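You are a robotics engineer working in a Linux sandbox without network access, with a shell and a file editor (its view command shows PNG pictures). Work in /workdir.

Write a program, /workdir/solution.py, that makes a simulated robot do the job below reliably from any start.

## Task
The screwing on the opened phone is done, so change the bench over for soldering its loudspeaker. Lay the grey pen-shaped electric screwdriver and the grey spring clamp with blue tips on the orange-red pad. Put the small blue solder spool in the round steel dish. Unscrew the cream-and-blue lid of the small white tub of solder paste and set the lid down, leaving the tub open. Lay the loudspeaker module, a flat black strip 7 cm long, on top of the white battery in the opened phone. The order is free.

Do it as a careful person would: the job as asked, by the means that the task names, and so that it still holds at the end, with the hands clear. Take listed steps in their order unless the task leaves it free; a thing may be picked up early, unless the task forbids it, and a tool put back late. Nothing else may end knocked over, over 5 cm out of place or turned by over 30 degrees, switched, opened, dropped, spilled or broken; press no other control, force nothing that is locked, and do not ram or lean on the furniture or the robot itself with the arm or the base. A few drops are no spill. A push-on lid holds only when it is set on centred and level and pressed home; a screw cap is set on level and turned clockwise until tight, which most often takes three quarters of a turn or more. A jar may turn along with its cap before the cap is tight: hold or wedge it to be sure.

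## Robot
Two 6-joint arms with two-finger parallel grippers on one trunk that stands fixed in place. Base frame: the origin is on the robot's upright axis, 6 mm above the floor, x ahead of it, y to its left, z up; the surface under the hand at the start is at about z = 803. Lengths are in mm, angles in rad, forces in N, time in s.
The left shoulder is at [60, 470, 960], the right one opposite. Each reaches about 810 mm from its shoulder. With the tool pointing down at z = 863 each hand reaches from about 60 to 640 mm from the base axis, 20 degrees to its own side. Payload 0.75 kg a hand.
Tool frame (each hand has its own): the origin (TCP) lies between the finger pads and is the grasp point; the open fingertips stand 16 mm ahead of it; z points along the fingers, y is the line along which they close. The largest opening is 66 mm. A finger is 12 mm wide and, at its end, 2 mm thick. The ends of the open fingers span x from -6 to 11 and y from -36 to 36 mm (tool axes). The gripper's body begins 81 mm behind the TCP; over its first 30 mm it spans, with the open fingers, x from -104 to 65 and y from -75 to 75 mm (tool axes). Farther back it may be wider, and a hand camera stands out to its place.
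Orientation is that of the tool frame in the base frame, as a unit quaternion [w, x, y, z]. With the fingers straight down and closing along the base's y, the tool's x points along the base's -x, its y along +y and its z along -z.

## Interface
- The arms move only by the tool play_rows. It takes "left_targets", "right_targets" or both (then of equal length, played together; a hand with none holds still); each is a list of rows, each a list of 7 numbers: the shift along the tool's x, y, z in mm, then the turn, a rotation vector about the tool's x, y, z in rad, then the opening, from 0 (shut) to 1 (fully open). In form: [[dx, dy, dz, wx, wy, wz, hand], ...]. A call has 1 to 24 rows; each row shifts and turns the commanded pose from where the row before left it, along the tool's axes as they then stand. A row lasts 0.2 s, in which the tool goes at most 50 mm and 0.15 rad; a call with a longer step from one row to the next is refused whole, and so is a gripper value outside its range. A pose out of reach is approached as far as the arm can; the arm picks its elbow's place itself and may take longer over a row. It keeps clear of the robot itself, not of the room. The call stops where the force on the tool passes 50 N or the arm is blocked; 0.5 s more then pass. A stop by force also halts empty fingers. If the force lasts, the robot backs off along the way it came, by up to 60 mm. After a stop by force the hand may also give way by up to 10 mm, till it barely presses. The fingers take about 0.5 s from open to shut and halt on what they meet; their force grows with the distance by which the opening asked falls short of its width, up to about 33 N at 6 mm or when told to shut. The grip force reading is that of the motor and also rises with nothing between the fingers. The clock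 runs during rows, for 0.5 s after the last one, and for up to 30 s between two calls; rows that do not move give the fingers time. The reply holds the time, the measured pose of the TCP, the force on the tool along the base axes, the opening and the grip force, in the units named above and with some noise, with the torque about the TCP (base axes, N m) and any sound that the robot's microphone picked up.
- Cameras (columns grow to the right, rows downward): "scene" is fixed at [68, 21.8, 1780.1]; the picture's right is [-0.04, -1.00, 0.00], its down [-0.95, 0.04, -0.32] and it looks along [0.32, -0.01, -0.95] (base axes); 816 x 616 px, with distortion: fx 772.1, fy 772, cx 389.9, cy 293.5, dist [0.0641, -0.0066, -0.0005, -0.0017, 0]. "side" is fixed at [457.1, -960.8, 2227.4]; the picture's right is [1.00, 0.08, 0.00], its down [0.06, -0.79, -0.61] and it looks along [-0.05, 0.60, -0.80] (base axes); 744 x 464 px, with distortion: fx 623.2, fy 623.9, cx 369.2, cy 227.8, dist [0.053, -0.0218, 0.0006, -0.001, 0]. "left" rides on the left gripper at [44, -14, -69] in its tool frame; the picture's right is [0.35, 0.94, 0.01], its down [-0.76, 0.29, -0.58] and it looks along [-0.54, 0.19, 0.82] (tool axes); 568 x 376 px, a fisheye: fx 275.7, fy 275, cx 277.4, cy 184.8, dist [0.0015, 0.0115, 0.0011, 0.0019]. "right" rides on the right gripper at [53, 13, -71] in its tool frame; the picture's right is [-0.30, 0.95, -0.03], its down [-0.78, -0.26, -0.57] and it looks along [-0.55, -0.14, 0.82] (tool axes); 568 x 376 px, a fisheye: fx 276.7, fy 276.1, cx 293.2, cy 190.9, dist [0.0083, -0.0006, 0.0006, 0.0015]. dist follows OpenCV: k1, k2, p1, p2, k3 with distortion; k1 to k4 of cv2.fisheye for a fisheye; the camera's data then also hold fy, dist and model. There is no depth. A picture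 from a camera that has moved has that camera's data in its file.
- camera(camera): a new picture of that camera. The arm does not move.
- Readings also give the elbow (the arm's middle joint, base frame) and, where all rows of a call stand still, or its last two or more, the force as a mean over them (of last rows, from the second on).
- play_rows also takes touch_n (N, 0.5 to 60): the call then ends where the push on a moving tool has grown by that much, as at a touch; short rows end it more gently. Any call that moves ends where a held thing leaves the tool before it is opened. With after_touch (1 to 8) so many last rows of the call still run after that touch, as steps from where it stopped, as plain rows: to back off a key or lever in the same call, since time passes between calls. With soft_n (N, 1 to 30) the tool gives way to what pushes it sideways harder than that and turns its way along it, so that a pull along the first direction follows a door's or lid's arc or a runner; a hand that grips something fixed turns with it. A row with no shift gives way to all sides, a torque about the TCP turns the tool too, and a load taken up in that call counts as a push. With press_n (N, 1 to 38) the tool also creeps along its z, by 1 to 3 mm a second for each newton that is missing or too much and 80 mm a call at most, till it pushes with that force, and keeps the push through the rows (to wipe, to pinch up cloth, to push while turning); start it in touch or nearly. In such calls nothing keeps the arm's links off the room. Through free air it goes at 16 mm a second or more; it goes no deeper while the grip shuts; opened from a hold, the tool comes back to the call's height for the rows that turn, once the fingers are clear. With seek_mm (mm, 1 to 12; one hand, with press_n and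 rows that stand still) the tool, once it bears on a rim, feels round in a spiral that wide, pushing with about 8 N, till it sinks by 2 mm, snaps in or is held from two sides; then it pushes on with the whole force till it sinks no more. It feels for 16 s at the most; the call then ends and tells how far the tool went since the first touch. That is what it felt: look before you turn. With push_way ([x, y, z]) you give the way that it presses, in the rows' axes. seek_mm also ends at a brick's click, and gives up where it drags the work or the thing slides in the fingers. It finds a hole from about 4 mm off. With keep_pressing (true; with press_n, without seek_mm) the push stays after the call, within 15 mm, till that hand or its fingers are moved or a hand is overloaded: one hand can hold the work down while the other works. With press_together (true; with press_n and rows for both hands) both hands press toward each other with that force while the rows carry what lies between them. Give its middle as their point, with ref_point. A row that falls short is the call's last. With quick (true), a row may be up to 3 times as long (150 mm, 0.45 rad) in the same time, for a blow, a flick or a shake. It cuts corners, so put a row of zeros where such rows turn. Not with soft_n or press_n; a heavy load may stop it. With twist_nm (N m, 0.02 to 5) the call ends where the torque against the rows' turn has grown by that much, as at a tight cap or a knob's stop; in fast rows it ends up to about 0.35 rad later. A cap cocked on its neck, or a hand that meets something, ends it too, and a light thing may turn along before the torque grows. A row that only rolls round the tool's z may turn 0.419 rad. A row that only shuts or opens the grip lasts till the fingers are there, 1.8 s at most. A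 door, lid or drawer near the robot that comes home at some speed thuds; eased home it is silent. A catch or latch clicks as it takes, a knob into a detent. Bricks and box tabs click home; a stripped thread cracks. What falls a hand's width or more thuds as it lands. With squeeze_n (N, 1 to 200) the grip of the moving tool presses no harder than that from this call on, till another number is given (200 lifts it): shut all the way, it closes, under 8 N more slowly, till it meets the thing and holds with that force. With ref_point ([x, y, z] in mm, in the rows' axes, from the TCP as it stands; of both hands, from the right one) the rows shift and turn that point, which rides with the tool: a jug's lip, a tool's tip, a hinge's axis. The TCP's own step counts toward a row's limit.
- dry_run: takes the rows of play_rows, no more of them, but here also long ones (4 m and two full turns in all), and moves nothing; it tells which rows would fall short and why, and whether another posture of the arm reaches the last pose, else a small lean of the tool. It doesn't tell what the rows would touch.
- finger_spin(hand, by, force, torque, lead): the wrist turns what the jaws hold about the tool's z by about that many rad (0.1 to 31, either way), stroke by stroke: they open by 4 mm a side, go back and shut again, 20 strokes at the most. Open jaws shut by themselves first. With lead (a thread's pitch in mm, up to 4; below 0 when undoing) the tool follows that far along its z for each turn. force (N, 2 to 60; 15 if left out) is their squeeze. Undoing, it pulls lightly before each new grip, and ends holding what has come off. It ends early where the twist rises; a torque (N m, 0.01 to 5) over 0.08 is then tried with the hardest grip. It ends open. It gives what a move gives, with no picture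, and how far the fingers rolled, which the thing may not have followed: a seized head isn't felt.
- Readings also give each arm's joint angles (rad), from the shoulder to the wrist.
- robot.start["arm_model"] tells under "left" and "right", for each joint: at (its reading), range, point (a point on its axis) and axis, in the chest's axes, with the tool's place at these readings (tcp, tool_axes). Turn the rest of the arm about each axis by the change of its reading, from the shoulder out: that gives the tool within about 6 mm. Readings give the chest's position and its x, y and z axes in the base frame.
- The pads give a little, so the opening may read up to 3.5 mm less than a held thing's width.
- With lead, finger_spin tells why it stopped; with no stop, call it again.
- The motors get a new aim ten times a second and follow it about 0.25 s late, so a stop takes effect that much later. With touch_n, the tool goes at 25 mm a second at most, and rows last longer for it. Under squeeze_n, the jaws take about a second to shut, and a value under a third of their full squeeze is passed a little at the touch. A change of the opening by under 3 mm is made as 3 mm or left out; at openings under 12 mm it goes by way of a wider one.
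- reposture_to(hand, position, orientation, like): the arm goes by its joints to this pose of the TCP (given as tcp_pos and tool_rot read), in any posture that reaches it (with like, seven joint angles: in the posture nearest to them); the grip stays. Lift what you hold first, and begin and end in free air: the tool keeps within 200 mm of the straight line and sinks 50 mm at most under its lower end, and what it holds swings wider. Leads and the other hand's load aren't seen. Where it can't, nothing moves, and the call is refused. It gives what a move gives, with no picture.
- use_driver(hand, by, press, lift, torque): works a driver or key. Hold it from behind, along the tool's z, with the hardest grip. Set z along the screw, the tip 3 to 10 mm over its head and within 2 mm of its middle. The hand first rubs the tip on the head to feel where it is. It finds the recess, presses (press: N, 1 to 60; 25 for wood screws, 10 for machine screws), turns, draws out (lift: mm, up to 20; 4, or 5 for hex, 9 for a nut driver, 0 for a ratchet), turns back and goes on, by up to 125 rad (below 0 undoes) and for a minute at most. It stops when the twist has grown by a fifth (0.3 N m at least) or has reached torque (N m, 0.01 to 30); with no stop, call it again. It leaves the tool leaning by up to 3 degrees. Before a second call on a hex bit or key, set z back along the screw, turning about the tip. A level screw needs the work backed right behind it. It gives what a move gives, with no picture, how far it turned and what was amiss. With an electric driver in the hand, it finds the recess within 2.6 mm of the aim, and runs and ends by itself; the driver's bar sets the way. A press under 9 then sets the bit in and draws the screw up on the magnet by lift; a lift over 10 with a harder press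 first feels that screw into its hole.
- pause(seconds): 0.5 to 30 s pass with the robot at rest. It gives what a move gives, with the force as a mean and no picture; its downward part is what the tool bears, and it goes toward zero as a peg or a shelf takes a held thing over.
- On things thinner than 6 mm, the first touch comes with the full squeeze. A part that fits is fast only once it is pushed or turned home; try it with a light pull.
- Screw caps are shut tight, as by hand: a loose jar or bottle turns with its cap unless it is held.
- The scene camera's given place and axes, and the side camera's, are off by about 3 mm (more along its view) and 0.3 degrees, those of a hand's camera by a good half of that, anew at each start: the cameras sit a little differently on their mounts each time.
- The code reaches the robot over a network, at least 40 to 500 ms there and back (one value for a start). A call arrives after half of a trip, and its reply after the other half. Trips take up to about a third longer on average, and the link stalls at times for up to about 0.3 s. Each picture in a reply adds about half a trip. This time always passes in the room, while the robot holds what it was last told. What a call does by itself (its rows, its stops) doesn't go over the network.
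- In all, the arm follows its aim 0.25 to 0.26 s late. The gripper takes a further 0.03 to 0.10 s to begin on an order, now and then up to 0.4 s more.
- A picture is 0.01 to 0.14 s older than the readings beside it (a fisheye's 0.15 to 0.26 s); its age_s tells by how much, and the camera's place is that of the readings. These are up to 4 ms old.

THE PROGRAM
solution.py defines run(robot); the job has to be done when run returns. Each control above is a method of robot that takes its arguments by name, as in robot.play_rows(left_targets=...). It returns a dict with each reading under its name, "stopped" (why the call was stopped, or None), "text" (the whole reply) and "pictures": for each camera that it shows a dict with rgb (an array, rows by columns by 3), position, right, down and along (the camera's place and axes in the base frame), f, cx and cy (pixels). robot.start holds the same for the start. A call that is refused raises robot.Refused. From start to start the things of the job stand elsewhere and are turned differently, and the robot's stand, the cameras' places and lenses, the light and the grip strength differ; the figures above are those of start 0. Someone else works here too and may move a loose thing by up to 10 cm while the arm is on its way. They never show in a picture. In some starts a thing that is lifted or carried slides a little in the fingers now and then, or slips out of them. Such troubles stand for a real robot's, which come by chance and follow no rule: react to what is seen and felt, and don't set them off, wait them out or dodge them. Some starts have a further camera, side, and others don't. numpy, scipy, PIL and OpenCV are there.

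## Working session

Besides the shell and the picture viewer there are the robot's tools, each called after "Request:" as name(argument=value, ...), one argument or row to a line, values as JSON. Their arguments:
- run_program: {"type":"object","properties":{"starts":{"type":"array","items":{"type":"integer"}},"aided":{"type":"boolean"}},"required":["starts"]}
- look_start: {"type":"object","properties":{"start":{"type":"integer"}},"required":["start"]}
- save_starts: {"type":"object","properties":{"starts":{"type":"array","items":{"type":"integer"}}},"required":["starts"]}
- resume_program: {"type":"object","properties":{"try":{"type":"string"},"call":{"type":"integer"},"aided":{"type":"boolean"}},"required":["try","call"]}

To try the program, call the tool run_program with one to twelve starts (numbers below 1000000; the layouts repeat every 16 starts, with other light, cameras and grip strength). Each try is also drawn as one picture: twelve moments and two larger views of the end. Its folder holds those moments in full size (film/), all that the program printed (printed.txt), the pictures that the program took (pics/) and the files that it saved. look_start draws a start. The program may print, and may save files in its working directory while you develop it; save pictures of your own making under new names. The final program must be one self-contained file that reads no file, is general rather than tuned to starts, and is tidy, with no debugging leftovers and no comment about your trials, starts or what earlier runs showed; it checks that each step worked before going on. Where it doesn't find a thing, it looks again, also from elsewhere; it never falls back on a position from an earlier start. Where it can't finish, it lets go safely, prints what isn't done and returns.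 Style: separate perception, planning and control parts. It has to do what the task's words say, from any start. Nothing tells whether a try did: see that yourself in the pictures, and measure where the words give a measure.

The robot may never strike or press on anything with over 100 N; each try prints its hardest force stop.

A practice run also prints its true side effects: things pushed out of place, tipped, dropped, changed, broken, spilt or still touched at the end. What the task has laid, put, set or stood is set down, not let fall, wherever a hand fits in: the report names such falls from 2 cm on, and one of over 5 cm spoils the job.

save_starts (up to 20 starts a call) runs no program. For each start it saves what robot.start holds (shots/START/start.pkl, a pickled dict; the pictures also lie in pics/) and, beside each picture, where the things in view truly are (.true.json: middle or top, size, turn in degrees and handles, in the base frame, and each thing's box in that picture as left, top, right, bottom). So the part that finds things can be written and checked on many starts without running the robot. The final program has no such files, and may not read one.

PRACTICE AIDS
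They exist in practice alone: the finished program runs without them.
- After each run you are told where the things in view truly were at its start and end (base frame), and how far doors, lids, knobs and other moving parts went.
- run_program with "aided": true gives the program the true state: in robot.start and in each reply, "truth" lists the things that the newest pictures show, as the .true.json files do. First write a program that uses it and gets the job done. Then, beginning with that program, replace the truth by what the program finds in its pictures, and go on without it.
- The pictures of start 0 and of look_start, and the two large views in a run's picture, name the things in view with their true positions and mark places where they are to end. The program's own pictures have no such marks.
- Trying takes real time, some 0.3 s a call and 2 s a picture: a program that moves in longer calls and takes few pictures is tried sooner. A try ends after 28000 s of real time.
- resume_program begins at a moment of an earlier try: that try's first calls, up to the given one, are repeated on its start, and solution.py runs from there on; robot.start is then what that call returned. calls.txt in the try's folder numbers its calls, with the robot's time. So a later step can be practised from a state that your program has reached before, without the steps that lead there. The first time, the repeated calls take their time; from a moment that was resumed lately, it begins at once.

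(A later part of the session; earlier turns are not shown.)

View /workdir/runs/039_start94/film.png

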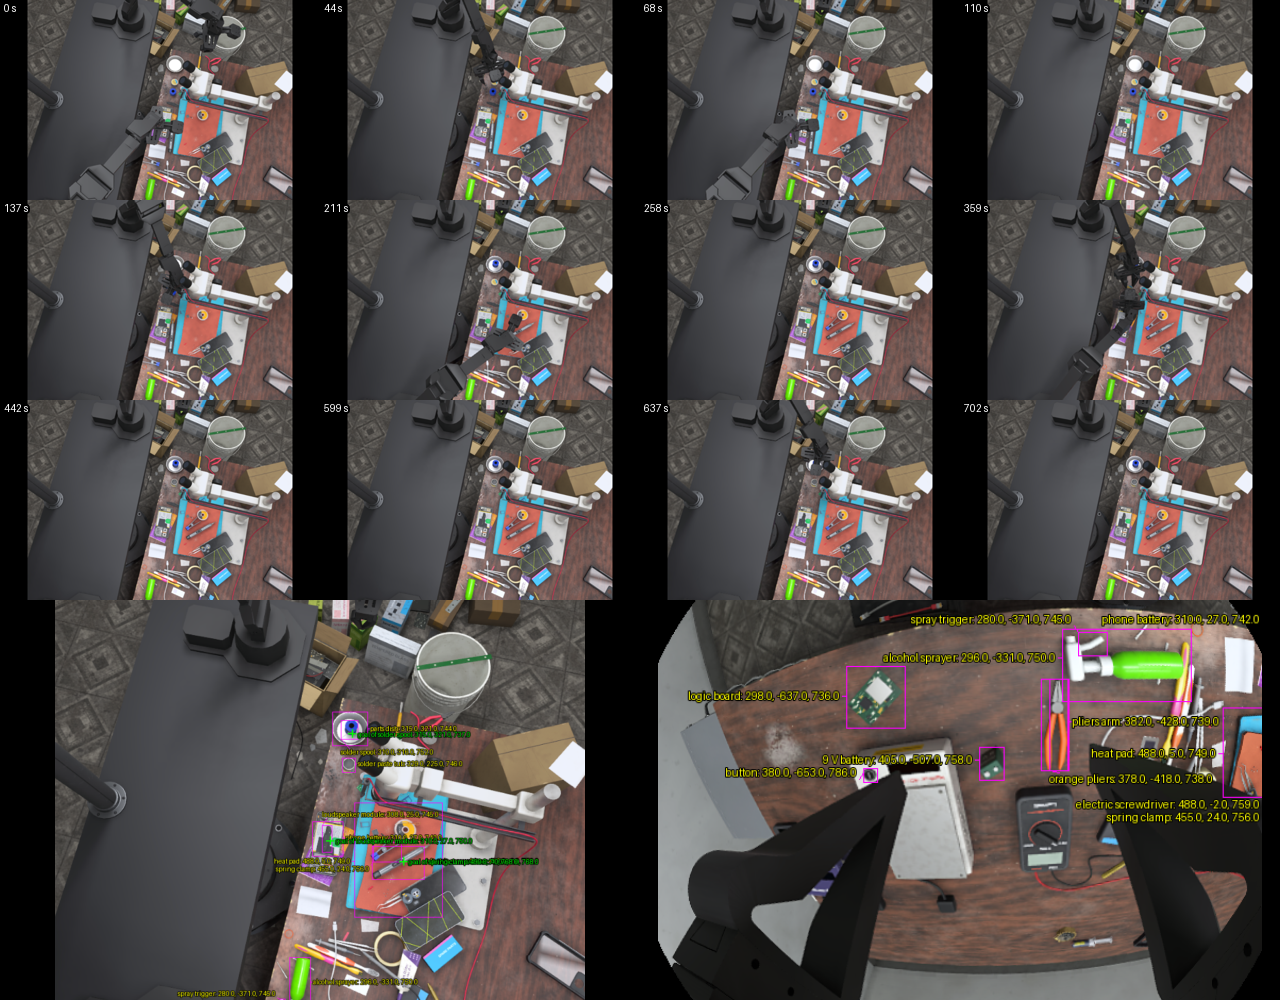

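```bash
cd /workdir && sed -n 136,216p runs/039_start94/trace.txt | cut -c1-220; cat lg.py; ls runs/039_start94/pics | tr '\n' ' '
```

```text
101  locate tub ['l'] (array([330.7, 224.8, 735.9]), 301, 0.906, 0.92) 0.7s
101 approach tub left cost 1 [-0. -0. 14.] yaw -140 pitch 0 goal [330.7 224.8 735.9]
103   go l [ 0.2  0.9 -1.7]
103  move l 1 [330.9 225.7 766.3] miss [ 0.2  0.9 -1.7] 0.7 F [ 1.8 -1.9  5.3] w 44.9
104   go l [ 0.1  0.5 -0.3]
104  move l 1 [330.8 225.3 749.7] miss [ 0.1  0.5 -0.3] 0.5 F [ 1.6 -1.8  5.2] w 44.9
105  grip (np.float64(34.78907058939193), 200, 'tub') 33.4 22.6 [331.1 225.5 749.3]
106   go l [ 0.9 -0.3 -0.7]
106  move l 1 [332.  225.2 766.6] miss [ 0.9 -0.3 -0.7] 0.1 F [-0.2  1.3 -8.7] w 33.4
106 take 
107   go l [ 1.3 -1.4 -0. ]
107  move l 1 [310.8 171.5 780.5] miss [ 1.3 -1.4 -0. ] 0.5 F [ 9.8 -7.2 -7. ] w 33.4
107 HO [311.8 164.1 768.6] [  97.1   31.8 -150.    30. ]
110   go r [ 3.3  0.3 -2.1]
110  move r 1 [321.9 109.6 800.7] miss [ 3.3  0.3 -2.1] 0.5 F [ -8.7 -12.8   6.6] w 48.9
111   go r [ 0.6 -0.8 -3. ]
112   go r [0.9 0.2 1.6]
112  move r 1 [315.8 139.  786. ] miss [0.9 0.2 1.6] 0.4 F [  6.4   9.  -11.3] w 48.9
114 offset [ 0.  -1.5  1. ]
115   go r [ 1.5 -1.3 -1.6]
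115  move r 2 [314.1 167.8 765.1] miss [ 1.5 -1.3 -1.6] 0.7 F [ -9.7 -15.5   7.4] w 48.9
117   go l [ 0.8  0.  -2.2]
118   go l [1.  0.4 0.1]
118  move l 1 [313.2 170.8 779. ] miss [1.  0.4 0.1] 0.4 F [ 7.3 -7.6 -9.7] w 33.4
119  grip (np.float64(31.708788297622856), 200, 'tub') 30.4 22.9 [314.1 168.  763.7]
119 holder [ 5.5 -0.8 -1.1]
121   go l [1.9 0.3 0.8]
122   go l [-0.1 -0.3 -0.2]
122  move l 2 [311.5 178.1 791.2] miss [-0.1 -0.3 -0.2] 0.4 F [ 8.6 -5.  -6.8] w 47.2
123   go l [-0.9  1.6 -3.1]
124   go l [ 0.8 -0.3  0.4]
124  move l 1 [313.5 170.5 779.5] miss [ 0.8 -0.3  0.4] 0.5 F [ 0.6  0.1 -8.4] w 47.2
125  grip (np.float64(34.78907058939193), 200, 'tub') 33.4 23.3 [313.7 169.9 780.3]
125 top tub [1.8 0.1 0.2]
127  rel [ 0.1 -0.  14.8] 33.2 30.2
128   go l [-3.3  2.4 -5.7]
128  rel [ 0.3  0.2 14.7] 33.2 30.2
131   go l [-0.3 -0.5  1.6]
131  move l 2 [309.4 181.2 797.3] miss [-0.3 -0.5  1.6] 0.2 F [ 1.4  0.2 -7.8] w 47.2
132   go l [ 0.8  1.7 -4.7]
133   go l [ 2.8 -1.8  1.5]
134   go l [-1.1 -0.3  0. ]
134  move l 1 [309.8 174.5 784.3] miss [-1.1 -0.3  0. ] 0.5 F [ 8.7 -6.4 -7.6] w 47.2
135  grip (np.float64(34.78907058939193), 200, 'tub') 33.2 23.0 [310.2 174.8 784.5]
135 top tub [-0.   0.6  0.3]
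137  rel [-0.6 -0.5 17.5] 33.2 30.2
138   go l [-2.  -0.2  1.4]
138  rel [-1.8  4.1 31.6] 33.2 30.2
139   go l [-1.5  0.4 -1.3]
139  move l 1 [307.5 181.7 793.8] miss [-1.5  0.4 -1.3] 0.4 F [-8.8  4.3  1.9] w 33.2
140 TROUBLE stopped in row 7 (left hand): the held thing left the tool; the commanded pose is now the measured one
144   go l [0.6 0.2 1.9]
145   go l [-2.  -0.5 -2.5]
146   go l [ 2.1 -1.1  4. ]
147   go l [-0.9  2.5 -2.9]
148   go l [0.6 0.1 1.8]
148  move l 1 [309.8 181.5 797.2] miss [0.6 0.1 1.8] 0.3 F [-1.5  0.1 -9.1] w 46.6
149   go l [ 0.9 -0.6 -0.8]
149  move l 1 [311.8 171.1 778.3] miss [ 0.9 -0.6 -0.8] 0.4 F [-5.4  7.4  7.4] w 46.6
150  grip (np.float64(34.78907058939193), 20, 'open tub') 31.1 18.4 [312.2 170.7 778.1]
150 top open tub [ 1.2  0.6 -1.4]
152   go r [-1.1  0.4 -0. ]
152  move r 1 [314.7 142.3 786.4] miss [-1.1  0.4 -0. ] 0.3 F [ 10.3  16.8 -10.9] w 48.3
153   go r [-2.6  0.8  2.2]
153  move r 1 [316.  110.1 805.1] miss [-2.6  0.8  2.2] 0.3 F [  9.8  15.6 -10.2] w 48.3
155   go r [-2.1 -1.3 -0.3]
155  move r 1 [ 297.9 -481.3  999.7] miss [-2.1 -1.3 -0.3] 1.1 F [ 4.9  0.9 -6.4] w 48.3
155 TROUBLE no free way for the left arm
157   go l [-1.2  0.1 -1.6]
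157  move l 3 [329.9 225.7 760.7] miss [-1.2  0.1 -1.6] 0.5 F [-0.7  0.   5.6] w 31.1
158   go l [ 0.5 -0.6  3.8]
160   go l [ 1.2 -0.3  2. ]
160  move l 1 [331.7 225.2 785.6] miss [ 1.2 -0.3  2. ] 0.5 F [-1.1  0.6 -9.2] w 43.0
161 set_down 
163   go l [0.5 0.7 0.7]
163  move l 1 [331.3 223.9 784.3] miss [0.5 0.7 0.7] 0.4 F [ 9.6 -7.5 -5.2] w 65.9
165  add left h 735.7 [-0.2  0.2 -0.3 -0.9 -1.1 -0.4] 2.0s
165  locate lid ['l'] None 0.3s
165  locate lid ['l'] None 0.4s
166   go l [-0.7 -1.5 -2.6]
166  move l 1 [299.3 478.5 997.4] miss [-0.7 -1.5 -2.6] 0.5 F [ 0.6 -0.5 -8. ] w 65.9
import pickle,sys,numpy as np,cam,cv2
def log(r): return pickle.load(open(f'/workdir/runs/{r}/log.pkl','rb'))
def moves(L):
    last={}
    for i,(n,k,r) in enumerate(L):
        T=r.get('truth') or [];T=T['things'] if isinstance(T,dict) else T
        names=[t['name'] for t in T]
        for t in T:
            if names.count(t['name'])>1 or t['name'] in('phone screw','sim tray'): continue
            p=np.r_[t.get('centre',t.get('top')),t.get('yaw',0)]
            if t['name'] in last and np.abs(p-last[t['name']]).max()>1.5: print(i,n,t['name'],last[t['name']],'->',p)
            if t['name'] not in last or np.abs(p-last[t['name']]).max()>1.5: last[t['name']]=p
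def pics(L,idx,n=2,name='p.jpg'):
    ims=[]
    for i in idx:
        im=np.ascontiguousarray(list(L[i][2]['pictures'].values())[0]['rgb']);im=cv2.resize(im,(568,376));cv2.putText(im,str(i),(5,20),0,.7,(255,255,0),2);ims.append(im)
    cam.save(name,cam.grid(ims,n))
if __name__=='__main__':
    L=log(sys.argv[1])
    if len(sys.argv)>2: pics(L,[int(a) for a in sys.argv[2:]],3 if len(sys.argv)>6 else 2)
    else: moves(L)
000_left.json 000_left.png 000_right.json 000_right.png 000_scene.json 000_scene.png 000_side.json 000_side.png 004_scene.json 004_scene.png 008_left.json 008_left.png 012_left.json 012_left.png 017_left.json 017_left.png 022_left.json 022_left.png 026_left.json 026_left.png 034_right.json 034_right.png 038_right.json 038_right.png 044_right.json 044_right.png 048_right.json 048_right.png 052_right.json 052_right.png 055_scene.json 055_scene.png 061_left.json 061_left.png 074_left.json 074_left.png 081_left.json 081_left.png 086_right.json 086_right.png 101_right.json 101_right.png 106_right.json 106_right.png 122_right.json 122_right.png 125_scene.json 125_scene.png 128_left.json 128_left.png 143_right.json 143_right.png 201_left.json 201_left.png 203_scene.json 203_scene.png 206_left.json 206_left.png 209_left.json 209_left.png 212_left.json 212_left.png 216_left.json 216_left.png 220_left.json 220_left.png 225_right.json 225_right.png 228_right.json 228_right.png 232_right.json 232_right.png 239_left.json 239_left.png 251_left.json 251_left.png 257_left.json 257_left.png 262_scene.json 262_scene.png 263_scene.json 263_scene.png 264_scene.json 264_scene.png 267_left.json 267_left.png 270_left.json 270_left.png 273_left.json 273_left.png 277_left.json 277_left.png 281_left.json 281_left.png 285_right.json 285_right.png 289_right.json 289_right.png 293_right.json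 293_right.png 296_scene.json 296_scene.png 
```

```bash
cd /workdir && grep -n "STEP" runs/039_start99/trace.txt; sed -n 125,225p runs/039_start99/trace.txt | cut -c1-200; cat rp.py | head -60
```

```text
50:40 STEP put the solder spool in the dish
77:58 STEP lay the screwdriver on the pad
102:74 STEP lay the clamp on the pad
125:90 STEP open the tub and set its lid down
234:179 STEP lay the loudspeaker on the battery
90 STEP open the tub and set its lid down
91   go r [-0.3  1.1 -1.4]
91  move r 1 [ 299.7 -478.9  998.6] miss [-0.3  1.1 -1.4] 0.4 F [13.1  1.2  3.2] w 65.5
92  locate microscope ['s'] (array([350.9,  81.4, 818.1]), -1, 0.993, 0.84) 0.6s
92  locate pad ['s'] (array([506.1, -28.8, 818.2]), -1, 1.009, 0.53) 0.6s
92  add scene h 818.1 [0. 0. 0. 0. 0. 0.] 1.2s
94   go l [ 0.8  0.9 -2.1]
94  move l 2 [316.3 136.4 864.1] miss [ 0.8  0.9 -2.1] 0.6 F [-8.7 15.  -0.7] w 66.0
96  add left h 818.0 [ 0.4 -0.6 -0.2 -0.7 -0.9  1.5] 1.8s
96  locate tub ['l'] (array([316.7, 136.3, 818.6]), 261, 1.003, 0.53) 0.4s
96 approach tub left cost 1 [-0.  -0.  15.5] yaw -170 pitch 0 goal [316.7 136.3 818.6]
98   go l [ 0.3 -1.  -1.2]
98  move l 1 [317.  135.3 852.4] miss [ 0.3 -1.  -1.2] 0.4 F [ 1.7 -3.   6. ] w 48.8
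99   go l [ 0.9 -0.4 -1.6]
99  move l 1 [317.6 135.9 832.5] miss [ 0.9 -0.4 -1.6] 0.3 F [ 2.5 -3.   6.2] w 48.8
100  grip (np.float64(38.51022184433242), 200, 'tub') 36.4 29.5 [317.3 136.3 831.7]
101   go l [-0.3  0.6 -2.5]
101  move l 1 [317.1 136.9 848.8] miss [-0.3  0.6 -2.5] 0.3 F [-1.7  0.4 -9.8] w 36.4
101 take 
103   go l [ 0.4  0.3 -1.4]
103  move l 2 [301.5 145.2 863. ] miss [ 0.4  0.3 -1.4] 0.5 F [ 9.8 -8.2 -7. ] w 36.4
103 HO [302.8 137.2 849.7] [  98.9   31.5 -150.    30. ]
106   go r [-0.1 -1.7 -1.3]
106  move r 1 [311.3  80.7 882.4] miss [-0.1 -1.7 -1.3] 0.6 F [ -9.7 -14.4   3.9] w 52.0
107   go r [ 0.3 -0.7 -1.9]
108   go r [1.3 0.8 0.2]
108  move r 1 [308.  112.7 865.6] miss [1.3 0.8 0.2] 0.5 F [ 0.9  2.3 -7. ] w 52.0
110 offset [ 0. -2.  2.]
111   go r [ 0.6 -1.4 -0.9]
111  move r 2 [304.6 141.3 847.9] miss [ 0.6 -1.4 -0.9] 0.4 F [ -8.3 -18.2   5.2] w 52.0
113   go l [ 0.4  0.6 -1.9]
114   go l [ 0.2 -0.6 -1. ]
114  move l 1 [302.3 143.2 861. ] miss [ 0.2 -0.6 -1. ] 0.7 F [-0.2 -1.1 -9.2] w 36.4
115  grip (np.float64(35.100462618532156), 200, 'tub') 33.4 28.8 [305.4 142.8 848.7]
118   go l [ 0.3 -0.8 -0.5]
118  move l 1 [303.3 144.6 862.3] miss [ 0.3 -0.8 -0.5] 0.3 F [ 0.9 -3.1 -8.5] w 36.4
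119  grip (np.float64(35.100462618532156), 200, 'tub') 33.4 28.8 [306.1 142.7 848.7]
119 holder [ 5.6 -3.2  0.2]
121   go l [ 0.2 -0.5 -0.6]
121  move l 2 [301.5 152.  875.9] miss [ 0.2 -0.5 -0.6] 0.5 F [-2.9  1.8 -9.5] w 50.5
122   go l [ 0.1  1.5 -2.5]
123   go l [-0.2 -0.3 -1.1]
123  move l 1 [302.3 144.8 862.9] miss [-0.2 -0.3 -1.1] 0.6 F [-1.9 -0.2 -8.9] w 50.5
124  grip (np.float64(38.51022184433242), 200, 'tub') 36.9 29.0 [303.6 145.1 863.7]
124 top tub [ 0.8 -1.1 -0.4]
126  rel [ 0.6 -0.8 17.2] 36.9 33.4
127   go l [-2.9  0.9 -7.9]
127  rel [ 0.6 -0.6 16.9] 36.9 33.4
130   go l [ 1.1  0.2 -1.6]
130  move l 2 [299.7 155.7 876.4] miss [ 1.1  0.2 -1.6] 0.5 F [-4.3  5.6  2.4] w 50.9
131   go l [-0.7  1.1 -2.2]
132   go l [ 0.1 -0.3 -0.9]
132  move l 1 [299.8 148.4 865.7] miss [ 0.1 -0.3 -0.9] 0.7 F [-9.3 10.6  0. ] w 50.9
133  grip (np.float64(38.51022184433242), 200, 'tub') 36.9 28.8 [300.  148.6 865.3]
133 top tub [ 0.  -0.8 -1.1]
135  rel [-1.1 -0.7 18.7] 36.9 33.4
136   go l [-1.4 -1.4  1.4]
136  rel [-4.3  2.1 32.7] 36.9 33.4
137   go l [-0.6 -1.4 -1. ]
137  move l 1 [298.6 153.5 875.6] miss [-0.6 -1.4 -1. ] 0.6 F [ 1.5 -2.5  6.8] w 36.9
139   go l [-0.6 -0.2 -1.8]
139  move l 1 [320.1 254.  853.8] miss [-0.6 -0.2 -1.8] 0.6 F [-10.3  10.1   0.4] w 36.6
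140   go l [-0.  -0.5  0.4]
142   go l [ 0.1 -0.3 -1.2]
142  move l 1 [320.4 253.4 864.8] miss [ 0.1 -0.3 -1.2] 0.4 F [  0.    1.8 -10.6] w 48.6
143 set_down 
145  add left h 818.0 [ 0.1  0.   0.  -0.2 -0.7 -0.5] 2.4s
145  locate lid ['l'] (array([319.3, 254.5, 817.9]), 178, 0.977, 0.76) 0.6s
147   go l [ 0.1 -0.5 -1.3]
147  move l 1 [299.3 154.5 875.1] miss [ 0.1 -0.5 -1.3] 0.4 F [ 12.  -10.1  -3.6] w 50.5
148   go l [ 0.4  0.6 -2.6]
149   go l [-0.7 -2.6  1.8]
150   go l [-0.9 -0.2  0.3]
150  move l 1 [299.8 144.7 860.1] miss [-0.9 -0.2  0.3] 0.4 F [ 10.4 -11.4  -5.4] w 50.5
151  grip (np.float64(38.51022184433242), 20, 'open tub') 34.0 18.7 [299.3 145.  860.3]
151 top open tub [-1.1  0.1  0.5]
153   go r [-0.3  0.5 -1.3]
153  move r 1 [308.  116.5 866.4] miss [-0.3  0.5 -1.3] 0.5 F [10.1 17.8 -8.4] w 52.4
154   go r [-0.9  0.6 -2.3]
154  move r 1 [310.5  83.  881.4] miss [-0.9  0.6 -2.3] 0.6 F [10.1 16.8 -7.4] w 52.4
156   go r [-1.8  1.7 -2.8]
156  move r 1 [ 298.2 -478.3  997.2] miss [-1.8  1.7 -2.8] 0.9 F [-10.6   1.6  -7.4] w 52.4
158 TROUBLE stopped in row 11 (left hand): the held thing left the tool; the commanded pose is now the measured one
162   go l [-1.   1.  -0.5]
162  move l 2 [297.8 169.  865.4] miss [-1.   1.  -0.5] 0.4 F [-9.4 11.1  1.5] w 65.8
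164  add left h 817.9 [ 0.3  0.3 -0.1  0.8 -0.   0.2] 2.1s
164  locate open tub ['l'] (array([295.4, 157.7, 817.8]), -76, 1.012, 0.95) 0.2s
165   go l [0.9 0.1 0.6]
165  move l 2 [296.3 157.8 866.5] miss [0.9 0.1 0.6] 0.7 F [-8.7 13.3 -1.2] w 65.8
167  add left h 818.0 [ 0.2 -0.2  0.  -0.9 -1.8  0.2] 2.2s
167  locate open tub ['l'] (array([295.4, 157.7, 818.2]), -76, 1.011, 0.95) 0.2s
167 approach open tub left cost 5 [ 0.   0.  10.1] yaw 180 pitch 0 goal [300.7 152.3 818.6]
169   go l [0.7 0.5 0.8]
169  move l 1 [296.1 158.2 849.2] miss [0.7 0.5 0.8] 0.3 F [ 0.1 -0.6  5.8] w 44.5
170   go l [0.9 0.  0.8]
170  move l 1 [296.2 157.7 829. ] miss [0.9 0.  0.8] 0.3 F [ 3.  -2.7  5.9] w 44.5
171  grip (np.float64(35.37307852197111), 20, 'open tub') 34.4 17.0 [295.1 156.9 828.1]
172   go l [-0.   0.3 -0.1]
172  move l 1 [295.1 157.2 848. ] miss [-0.   0.3 -0.1] 0.2 F [ -0.5   1.1 -11.3] w 34.4
172 take 
173   go l [-0.3 -0.7  0.1]
import pickle
def run(robot):
    L=pickle.load(open(f'/workdir/runs/{RUN}/log.pkl','rb'));last=None
    for i in range(A+1,B+1):
        n,k,_=L[i];r=getattr(robot,n)(**k)
        if i in PICS: robot.camera(camera=CAM)
        T=r.get('truth') or [];T=T['things'] if isinstance(T,dict) else T
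        o=' '.join(str([round(x) for x in t['centre']]+[round(t.get('yaw',0))]).replace(' ','') for nm in NAMES for t in T if t['name']==nm)
        if o!=last: print(i,o)
        last=o
```

```bash
cd /workdir && python3 -c "
import cv2,numpy as np
r='runs/039_start94/pics/'
ims=[cv2.imread(r+n) for n in ('128_left.png','201_left.png','206_left.png','209_left.png')]
cv2.imwrite('v/p.jpg',np.vstack([np.hstack(ims[:2]),np.hstack(ims[2:])]))"
```

```text
(no output)
```

View /workdir/v/p.jpg

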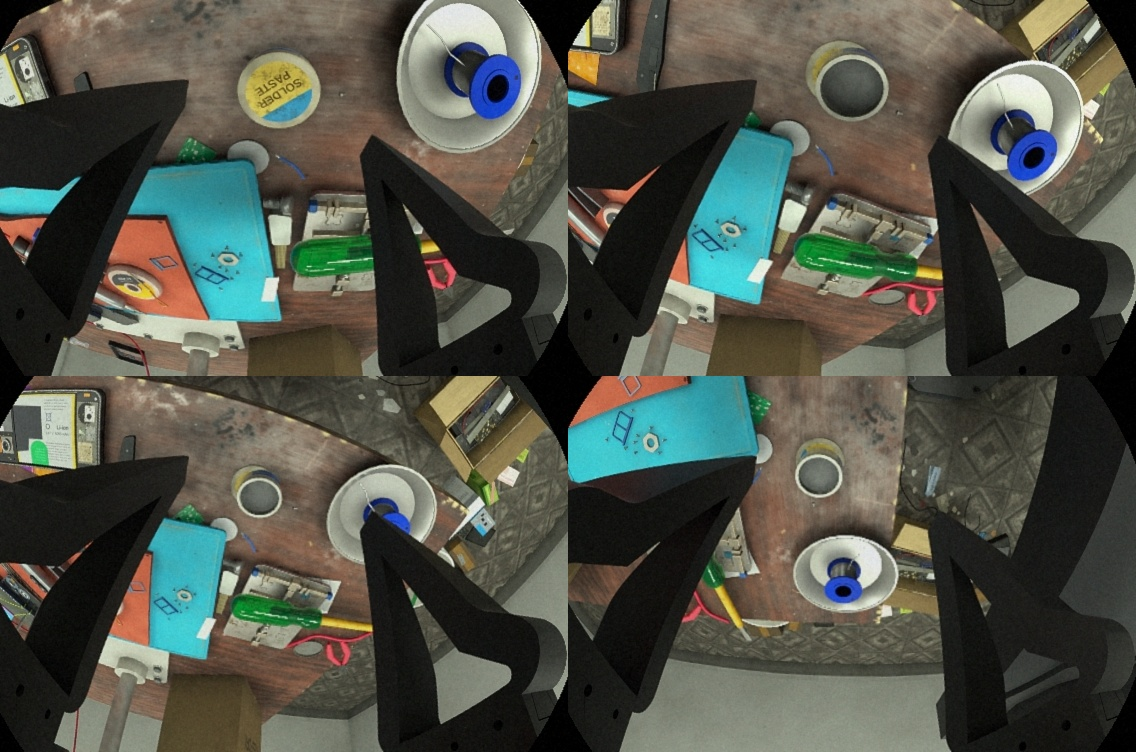

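```bash
cd /workdir && cat src/f_plans.py
```

```text
# =============================================================================
# Planning: where to look from, how to grip, where to put things down
# =============================================================================

LEAST_LIFT = 18.0
SAFE_FALL = 44.0
AMPLE_ROOM = 17.0  # round a thing that is set down
LOOSE_FIT = 6.0  # by so much less room is asked of things on the bench than of the fixtures
CLUTTER_HEIGHT = 36.0  # an empty hand travels above this
# Fingertip places in the pad's frame, with yaw and pitch in degrees, from which each hand surveys the bench.
SURVEY = {"left": ((-240, 250, 150, -25, 0), (-200, 300, 100, -85, 0), (-215, 215, 75, 60, 0),
                   (-215, 170, 60, -60, 25), (-205, 200, 60, -135, 0)),
          "right": ((-235, -110, 150, 20, 0), (-200, -170, 90, -55, 0), (-70, -100, 100, 140, 0),
                    (-215, 40, 70, 100, 30), (-130, -90, 80, 40, 10))}


@dataclass
class Grip:
    """How a kind of thing is held, in its model's measures."""
    spots: tuple  # along its x, the best first
    height: float  # of the fingertips over its foot
    width: float
    spare: float  # by so much wider the fingers come down
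    lift: float  # it is carried with its foot so high over the bench
    force: float = 200.0
    yaws: range = (0, 180)
    pitches: tuple = (0, 12, -12, 22, -22, 32)
    support: Kind = None  # on which it is set down
    skews: tuple = (0,)  # by which the closing fingers may turn it
    sways: tuple = (0,)  # along its y, by which they may come down off its middle
    within: float = 2.5  # the fingertips come so near to their aim, unless they stand on something


ANY_YAW = range(0, 360, 10)
GRIPS = {DRIVER: Grip((28, 22, 34), 1.5, 18.6, 7, 36, within=7),
         CLAMP: Grip((3,), 1, 18, 14, 34, 22),
         CLAMP_ON_EDGE: Grip((0, -8), 3, 12, 14, 34, 22),
         SPEAKER: Grip((0, 8, -8, 16, -14, -18, -22, -27), -4.5, 17, 9, 26, 12, (-1, 179), (0, 2, -2, 4, -4),
                       PHONE, (0, 10, -10), (1.3, 4, -1.4)),
         SPOOL: Grip((0,), 16, 33.4, 12, 32, 20, ANY_YAW, support=DISH),
         TUB: Grip((0,), 15.5, 38.4, 10, 20, 200, ANY_YAW, (0,)),
         OPEN_TUB: Grip((0,), 10, 35, 10, 20, 20, ANY_YAW, (0,)),
         LID: Grip((0,), 1.5, 38.4, 10, 36, 20, ANY_YAW, (0,))}
# A screwdriver that has slipped may have rolled its buttons to the side, so it is taken farther from them.
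LATER_GRIPS = {**GRIPS, DRIVER: replace(GRIPS[DRIVER], spots=(40, 44, -28))}
# Points beyond a thing's outline that need room too: where the fingers open, and the screwdriver's bit.
OVERHANGS = {DRIVER: polygon(0, (28, 14), (28, -14), (-80, 0), (-88, 0), (-96, 0)),
             CLAMP: polygon(0, (3, 15), (3, -15))}
TOUCHES = {SPEAKER: Grip((-24, -29, -18), -2.5, 0, 0, 20, 12, ANY_YAW[::3], within=8)}  # by shut fingers, to drag it


@dataclass
class Transfer:
    """The poses by which one hand takes a thing and sets it down."""
    hand: str
    thing: Thing
    grip: Grip
    hover: np.ndarray
    grasp: np.ndarray
    lifted: np.ndarray
    over: np.ndarray
    release: np.ndarray
    cost: float

    @property
    def width(self):
        return self.thing.scale * self.grip.width

    def as_gripped(self, pose):
        """The same transfer for a hand that has shut at a slightly different pose."""
        error = np.linalg.inv(self.grasp) @ pose
        return replace(self, grasp=pose, lifted=self.lifted @ error, over=self.over @ error,
                       release=self.release @ error)

    def thing_at(self, pose):
        """The held thing when the hand is at a pose."""
        held = pose @ np.linalg.inv(self.grasp) @ self.thing.pose
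        return replace(self.thing, place=place_of(held), yaw=yaw_of(held))


def obstacles(bench, without=(), floor=None):
    """The fixtures, the known things and, if its height over the bench is given, a floor."""
    lens = bench.things[MICROSCOPE].pose @ shift(bench.scale * LENS_AHEAD)
    blocks = [TRUNK] + [Block.between(lens, *(bench.scale * np.array(measure) for measure in part))
                        for part in MICROSCOPE_PARTS]
    left_out = [kind.usual for kind in (PAD, MICROSCOPE, *without) if kind]
    blocks += [Block.between(thing.pose, thing.scale * thing.kind.low - 50 * UP, thing.scale * thing.kind.high,
                             -LOOSE_FIT, thing.kind.is_round)
               for kind, thing in bench.things.items() if kind not in left_out]
    if floor is not None:
        blocks.append(Block.between(np.eye(4), (0, -1000, 0), (1000, 1000, bench.height + floor)))
    return blocks


def carrying_bounds(bench, plan):
    top = SAFE_FALL + place_of(plan.grasp)[Z] - plan.thing.place[Z]
    return Block.between(bench.front, (MARGIN, -1000, -1000), (1000, 1000, top + MARGIN))


def tightness(*gaps):
    """A cost that grows as the room to each obstacle runs out, and is infinite where there is too little."""
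    least = np.min(gaps, 0)
    return np.where(least < 0, np.inf, 0.25 * np.maximum(18 - least, 0)**2 + 3 * np.maximum(7 - least, 0)**2).sum(-1)


def load_balls(thing, grasp):
    """A held thing as balls in tool axes."""
    kind = thing.kind
    points = np.vstack([kind.edges[::8] * [1, 1, 0] + height * UP for height in (2, kind.high[Z] - 2)])
    return np.c_[apply(np.linalg.inv(grasp), thing.at(points)), np.full(len(points), 2.0)]


def nearest_free(space, pose, reach=60.0, spread=(1, 1, 1), room=MARGIN + 3):
    """The pose nearest to this one, turned alike, at which the arm has room; or None."""
    shifts = np.random.default_rng(0).normal(0, spread, (400, 3)) * np.linspace(0, reach / 1.5, 400)[:, None]
    poses = shift(shifts[np.argsort(norm(shifts))]) @ pose
    free = space.clearance_at(poses) >= room
    return poses[free.argmax()] if free.any() else None


def survey_poses(bench, hand):
    pad = bench.things[PAD]
    return [pad.pose @ hand_pose([x * pad.scale, y * pad.scale, z], *np.radians(angles))
            for x, y, z, *angles in SURVEY[hand]]


def viewing_poses(bench, place, height=110.0):
    """Poses from which a hand's camera has a place in the middle of its picture."""
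    return [shift([*place[:2], bench.height]) @ spin(Z, yaw) @ hand_pose([-0.45 * height, 0, height], 0)
            for yaw in np.radians([0, 70, -70, 140, -140])]


def rest_pose(hand):
    return hand_pose([300, 480 * SIDE[hand], 1000], 0)


def grasp_poses(thing, grip):
    """The ways to grip a thing, and a cost for each."""
    poses, costs = [], []
    angles = map(np.radians, (grip.yaws, grip.skews, grip.pitches))
    for spot, sway, yaw, skew, pitch in itertools.product(grip.spots, grip.sways, *angles):
        height = thing.scale * grip.height + 0.8 * FINGER_HALF_WIDTH * abs(np.sin(pitch))
        poses.append(thing.pose @ hand_pose([thing.scale * spot, sway, height], yaw + skew, pitch))
        costs.append(0.25 * abs(spot - grip.spots[0])**1.5 + 6 * abs(sway - grip.sways[0])
                     + 70 * pitch**2 + 80 * abs(skew))
    return np.array(poses), np.array(costs)


def backed_off(poses, rise):
    """Poses drawn back along their fingers until they are higher by so much."""
    return poses @ shift(np.multiply.outer(rise / poses[..., Z, Z], UP))


def posture_cost(hand, poses):
    """A cost that keeps the elbow bent and the wrist near the middle of its roll."""
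    joints = joints_for(hand, poses)
    return 0.8 * joints[..., 5]**2 + 25 * np.maximum(0.9 - joints[..., 2], 0)


def plan_release(bench, body, thing, grip, grasp, goals, goal_costs, other=None):
    """The cheapest of some goals for a gripped thing: the hand's poses over it and at it, and the cost."""
    space = Space(replace(body, opening=thing.scale * grip.width + grip.spare, load=None),
                  obstacles(bench, [thing.kind, grip.support]), other)
    releases = goals @ np.linalg.inv(thing.pose) @ grasp
    costs = goal_costs + posture_cost(body.hand, releases)
    chosen = np.argsort(costs + 1e6 * ~within_range(joints_for(body.hand, releases)))[:400]
    releases = releases[chosen]
    overs = shift(np.maximum(bench.height + thing.scale * grip.lift - goals[chosen, Z, 3], 15)[:, None] * UP) @ releases
    costs = costs[chosen] + tightness(*map(space.gaps_at, (releases, overs, backed_off(releases, 30))))
    return overs[costs.argmin()], releases[costs.argmin()], costs.min()


def plan_transfer(bench, bodies, thing, grips, goals, goal_costs, near=None):
    """The cheapest way to bring a thing to one of some poses. A grasp that is turned like near is preferred."""
    grip, plans = grips[thing.kind], []
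    grasps, grasp_costs = grasp_poses(thing, grip)
    if near is not None:
        grasp_costs += 25 * np.minimum(norm(step_between(near, grasps)[:, 3:]), 1)
    high = backed_off(grasps, max(bench.height + thing.scale * grip.lift - thing.place[Z], LEAST_LIFT))
    low = backed_off(grasps, thing.scale * LEAST_LIFT)
    for body in bodies:
        space = Space(replace(body, opening=thing.scale * grip.width + grip.spare, load=None),
                      obstacles(bench, [thing.kind]))
        looking = replace(space, body=replace(space.body, opening=FULL_OPENING))
        at_grasp = space.gaps_at(grasps)
        high_costs, low_costs = tightness(at_grasp, space.gaps_at(high)), tightness(at_grasp, space.gaps_at(low)) + 10
        costs = grasp_costs + posture_cost(body.hand, grasps) + np.minimum(high_costs, low_costs)
        for index in np.argsort(costs)[:25]:
            if costs[index] >= min([np.inf] + [plan.cost for plan in plans]):
                break
            grasp, lifted = grasps[index], (high if high_costs[index] < low_costs[index] else low)[index]
            over, release, cost = plan_release(bench, body, thing, grip, grasp, goals, goal_costs)
            hover = nearest_free(looking, backed_off(grasp, hover_rise(bench, grasp)), 70, (1, 1, 0))
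            if hover is not None and np.isfinite(cost):
                plans.append(Transfer(body.hand, thing, grip, hover, grasp, lifted, over, release, costs[index] + cost))
    if not plans:
        raise NoRoom(f"no hand has room to move the {thing.kind.name}")
    return min(plans, key=lambda plan: plan.cost)


def hover_rise(bench, pose):
    return bench.height + CLUTTER_HEIGHT + MARGIN - tips_of(pose)[Z]


def way_out(space, pose, rise):
    """Poses that raise a hand by so much: back along its fingers while there is room, then aside."""
    steps = backed_off(pose, np.linspace(0, rise, 13))
    gaps = space.clearance_at(steps)
    tight = np.flatnonzero(gaps < min(gaps[0] - 1, MARGIN))
    if not len(tight):
        return [steps[-1]]
    corner, clear = steps[max(tight[0] - 1, 3)], nearest_free(space, steps[-1], 90, (1, 1, 0))
    if clear is None:
        raise NoWay(f"no room to raise the {space.body.hand} hand")
    return [corner, *find_route(space, corner, clear)]


def footprint(thing):
    """Points that need bare ground: on a thing's outline, along its middle and where it overhangs."""
    kind = thing.kind
    middle = np.linspace(kind.low, kind.high, 20) * [1, 0, 0]
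    return np.vstack([kind.edges[::5], middle, OVERHANGS.get(kind, np.zeros((0, 3)))]) * thing.scale


def crowding(gaps):
    return 30 * np.maximum(1 - gaps / AMPLE_ROOM, 0)**2 + 2.5 * np.maximum(7 - gaps, 0)**2


def bare_goals(thing, room, area, level, yaws):
    """Poses in which a thing lies on bare ground, with a cost for having little room round it; the best first."""
    places = level_grid(*area, level, 6.0).reshape(-1, 3)
    goals = turned_about(places[room(places) > 8], np.radians(yaws))
    gaps = np.min([room(place_of(goals @ shift(point)).reshape(-1, len(yaws), 3)).ravel()
                   for point in footprint(thing)], 0)
    if not np.any(gaps > 0):
        raise Trouble(f"there is no bare place for the {thing.kind.name}")
    order = np.argsort(-gaps)[:np.sum(gaps > 0)]
    return goals[order], crowding(gaps[order])


def pad_goals(bench, thing):
    """Bare places on the pad; for the screwdriver better those that leave the clamp a good one too."""
    pad, clamp = bench.things[PAD], bench.things.get(CLAMP)
    area, level = around(pad.place, 170), bench.ground(thing.kind, pad.place)
    room = bench.room("orange", level, area, thing)
    goals, costs = bare_goals(thing, room, area, level, ANY_YAW)
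    if thing.kind is DRIVER and clamp and not is_on_pad(bench, clamp):
        clamp_goals, clamp_costs = (each[:2400:2] for each in bare_goals(clamp, room, area, level, ANY_YAW))
        points = place_of(clamp_goals[:, None] @ shift(outer_corners(footprint(clamp))))
        shapes = [Block.between(goal, thing.scale * thing.kind.low, thing.scale * thing.kind.high)
                  for goal in goals[:600]]
        left_over = [np.maximum(clamp_costs, crowding(shape.distance(points).min(1) - 3)).min() for shape in shapes]
        goals, costs = goals[:600], costs[:600] + left_over
    return goals, costs + 0.03 * norm(place_of(goals) - pad.place)


def dish_goals(bench, thing):
    goals = turned_about(bench.things[DISH].at([[0, 0, 2]]), np.radians(ANY_YAW))
    return goals, 2 * (1 - np.cos(yaw_of(goals) - thing.yaw))


def battery_goals(bench, thing):
    phone, slants = bench.things[PHONE], np.radians(np.arange(-40, 41, 5))
    return turned_about(phone.at([[0, 0, 10]]), phone.yaw + np.r_[slants, slants + np.pi]), 40 * np.tile(slants**2, 2)


def drag_goals(former, bench, thing):
    """Poses nearer the bench's front; with the tail about where it was, if the thing has slid from elsewhere."""
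    tail = [TOUCHES[thing.kind].spots[0], 0, 0]
    back = (former.at(tail) - thing.at(tail)) * [1, 1, 0] if former else np.zeros(3)
    lengths = np.array([6, 0, 14] if 12 < norm(back) < 60 else [24, 16, 32])
    offsets = back * (12 < norm(back) < 60) - lengths[:, None] * bench.things[PAD].pose[:3, X]
    return shift(offsets) @ thing.pose, 10.0 * np.arange(3)


def tub_goals(home, bench, tub):
    """Places near where a tub stood at first, better those that leave room to take the loudspeaker."""
    home = home or tub
    places = home.place + [(x, y, 0) for x, y in itertools.product((0, -8, 8, -16), (0, 8, 16, 24))]
    room = bench.room("wood", bench.height, around(home.place, 70), tub)(places)
    speaker = bench.things.get(SPEAKER)
    in_the_way = np.maximum(55 - norm(places - speaker.place), 0) if speaker else 0
    costs = 0.2 * norm(places - home.place) + in_the_way + 5 * np.maximum(tub.scale * tub.kind.radius - room, 0)
    return turned_about(places, [home.yaw]), costs


def lid_goals(bench, lid, keep_off=()):
    """Bare places on the bench, near the lid but away from some places and to their left."""
    area = around(lid.place, 170)
    room = bench.room("wood", bench.height, area, lid)
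    goals, costs = bare_goals(lid, room, area, bench.height, ANY_YAW[::3])
    for place in keep_off:
        offsets = (place_of(goals) - place)[:, :2]
        costs += 8 * np.maximum(58 - norm(offsets), 0) + 20 * (offsets[:, Y] < 0)
    return goals, costs + 0.1 * norm(place_of(goals) - lid.place)


def is_unmoved(before, now):
    turn = 0 if now.kind.is_round else now.kind.radius * np.sin((now.yaw - before.yaw) / 2)
    return max(norm((now.place - before.place)[:2]), abs(turn)) < 7


def is_on_pad(bench, thing):
    return bench.things[PAD].covers(thing.at(thing.kind.edges[::5]), 1) == 1


def is_in_dish(bench, thing):
    return norm(bench.things[DISH].own(thing.place)[:2]) < 20


def is_on_battery(bench, thing):
    return bool(np.all(np.abs(bench.things[PHONE].own(thing.at(thing.kind.edges))[:, :2]) < (44, 37)))


HOLDING_YAW = -np.pi / 2  # at which the left hand's fingers stand between those of the right


@dataclass
class Handover:
    """How the tub is held aslant in the air: its body by the right hand, its lid by the left."""
    frame: np.ndarray  # at the tub's foot, z along its axis, x the way the right fingers point
    scale: float
    stroke: tuple = None  # the yaws in that frame between which the left hand has room to turn

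    def lid_pose(self, yaw=HOLDING_YAW, rise=0.0):
        return self.frame @ spin(Z, yaw) @ hand_pose(np.multiply.outer(self.scale * GRIPS[TUB].height + rise, UP), 0)

    def body_pose(self, back=0.0):
        return self.frame @ hand_pose([5 - back, 0, 0], 0, np.pi / 2)

    def moved(self, before, after):
        """The same, once a hand that holds the tub has gone from one pose to another."""
        return replace(self, frame=after @ np.linalg.inv(before) @ self.frame)


def plan_handover(bench, bodies, tub):
    """A pose of the tub at which both arms have room, and the left hand most room to turn."""
    blocks = obstacles(bench, [TUB], floor=2)
    left, right = (Space(replace(body, opening=52, load=None), blocks) for body in bodies)
    pad, yaws = bench.things[PAD], HOLDING_YAW + np.radians(np.arange(-180, 181, 15))
    options = np.array(list(itertools.product((-205, -190, -175), range(130, 300, 15), np.radians(range(50, 140, 10)),
                                              np.radians((26, 32, 38)))))
    places = pad.at(options[:, :3] * [1, 1, 0]) + 33 * UP
    frames = shift(places) @ spin(Z, pad.yaw + options[:, 2]) @ spin(Y, options[:, 3])
    trial = Handover(frames, tub.scale)
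    costs = (tightness(*(right.gaps_at(trial.body_pose(back)) for back in (-6, 20, 45)))
             + posture_cost("right", trial.body_pose()) + 0.06 * norm(places - tub.place) + 12 * options[:, 3]
             + 40 * np.maximum(0.6 - joints_for("right", trial.body_pose())[:, 4], 0))
    plans = []
    for index in np.argsort(costs)[:min(90, np.isfinite(costs).sum())]:
        trial = Handover(frames[index], tub.scale)
        centres, radii = right.body.balls(joints_for("right", trial.body_pose()))
        apart = norm(centres - places[index]) > 65
        left.other = centres[apart], radii[apart]
        gaps = np.minimum(*(left.gaps_at(trial.lid_pose(yaws, rise)) for rise in (0, 18)))
        for steps in range(3, 13):
            for first in range(12 - steps, 13):
                cost = costs[index] + tightness(*gaps[first:first + steps + 1]) + 90 / steps
                plans.append((float(cost), replace(trial, stroke=(yaws[first], yaws[first + steps]))))
    cost, plan = min(plans, key=lambda each: each[0], default=(np.inf, None))
    if not np.isfinite(cost):
        raise Trouble("the hands have no room to open the tub")
    return plan


def plan_lid(bench, bodies, tub_plan, handover):
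    """Where and how the left hand sets the lid down while the right holds the tub."""
    lid = replace(tub_plan.thing, kind=LID)
    grasp = grasp_poses(lid, GRIPS[LID])[0][0]
    goals = lid_goals(bench, lid, [tub_plan.thing_at(tub_plan.release).place, place_of(handover.frame)])
    holder = bodies[1].balls(joints_for("right", handover.body_pose()))
    over, release, cost = plan_release(bench, bodies[0], lid, GRIPS[LID], grasp, *goals, holder)
    plan = Transfer("left", lid, GRIPS[LID], over, grasp, over, over, release, cost)
    return replace(plan, thing=plan.thing_at(release), grasp=release)
```

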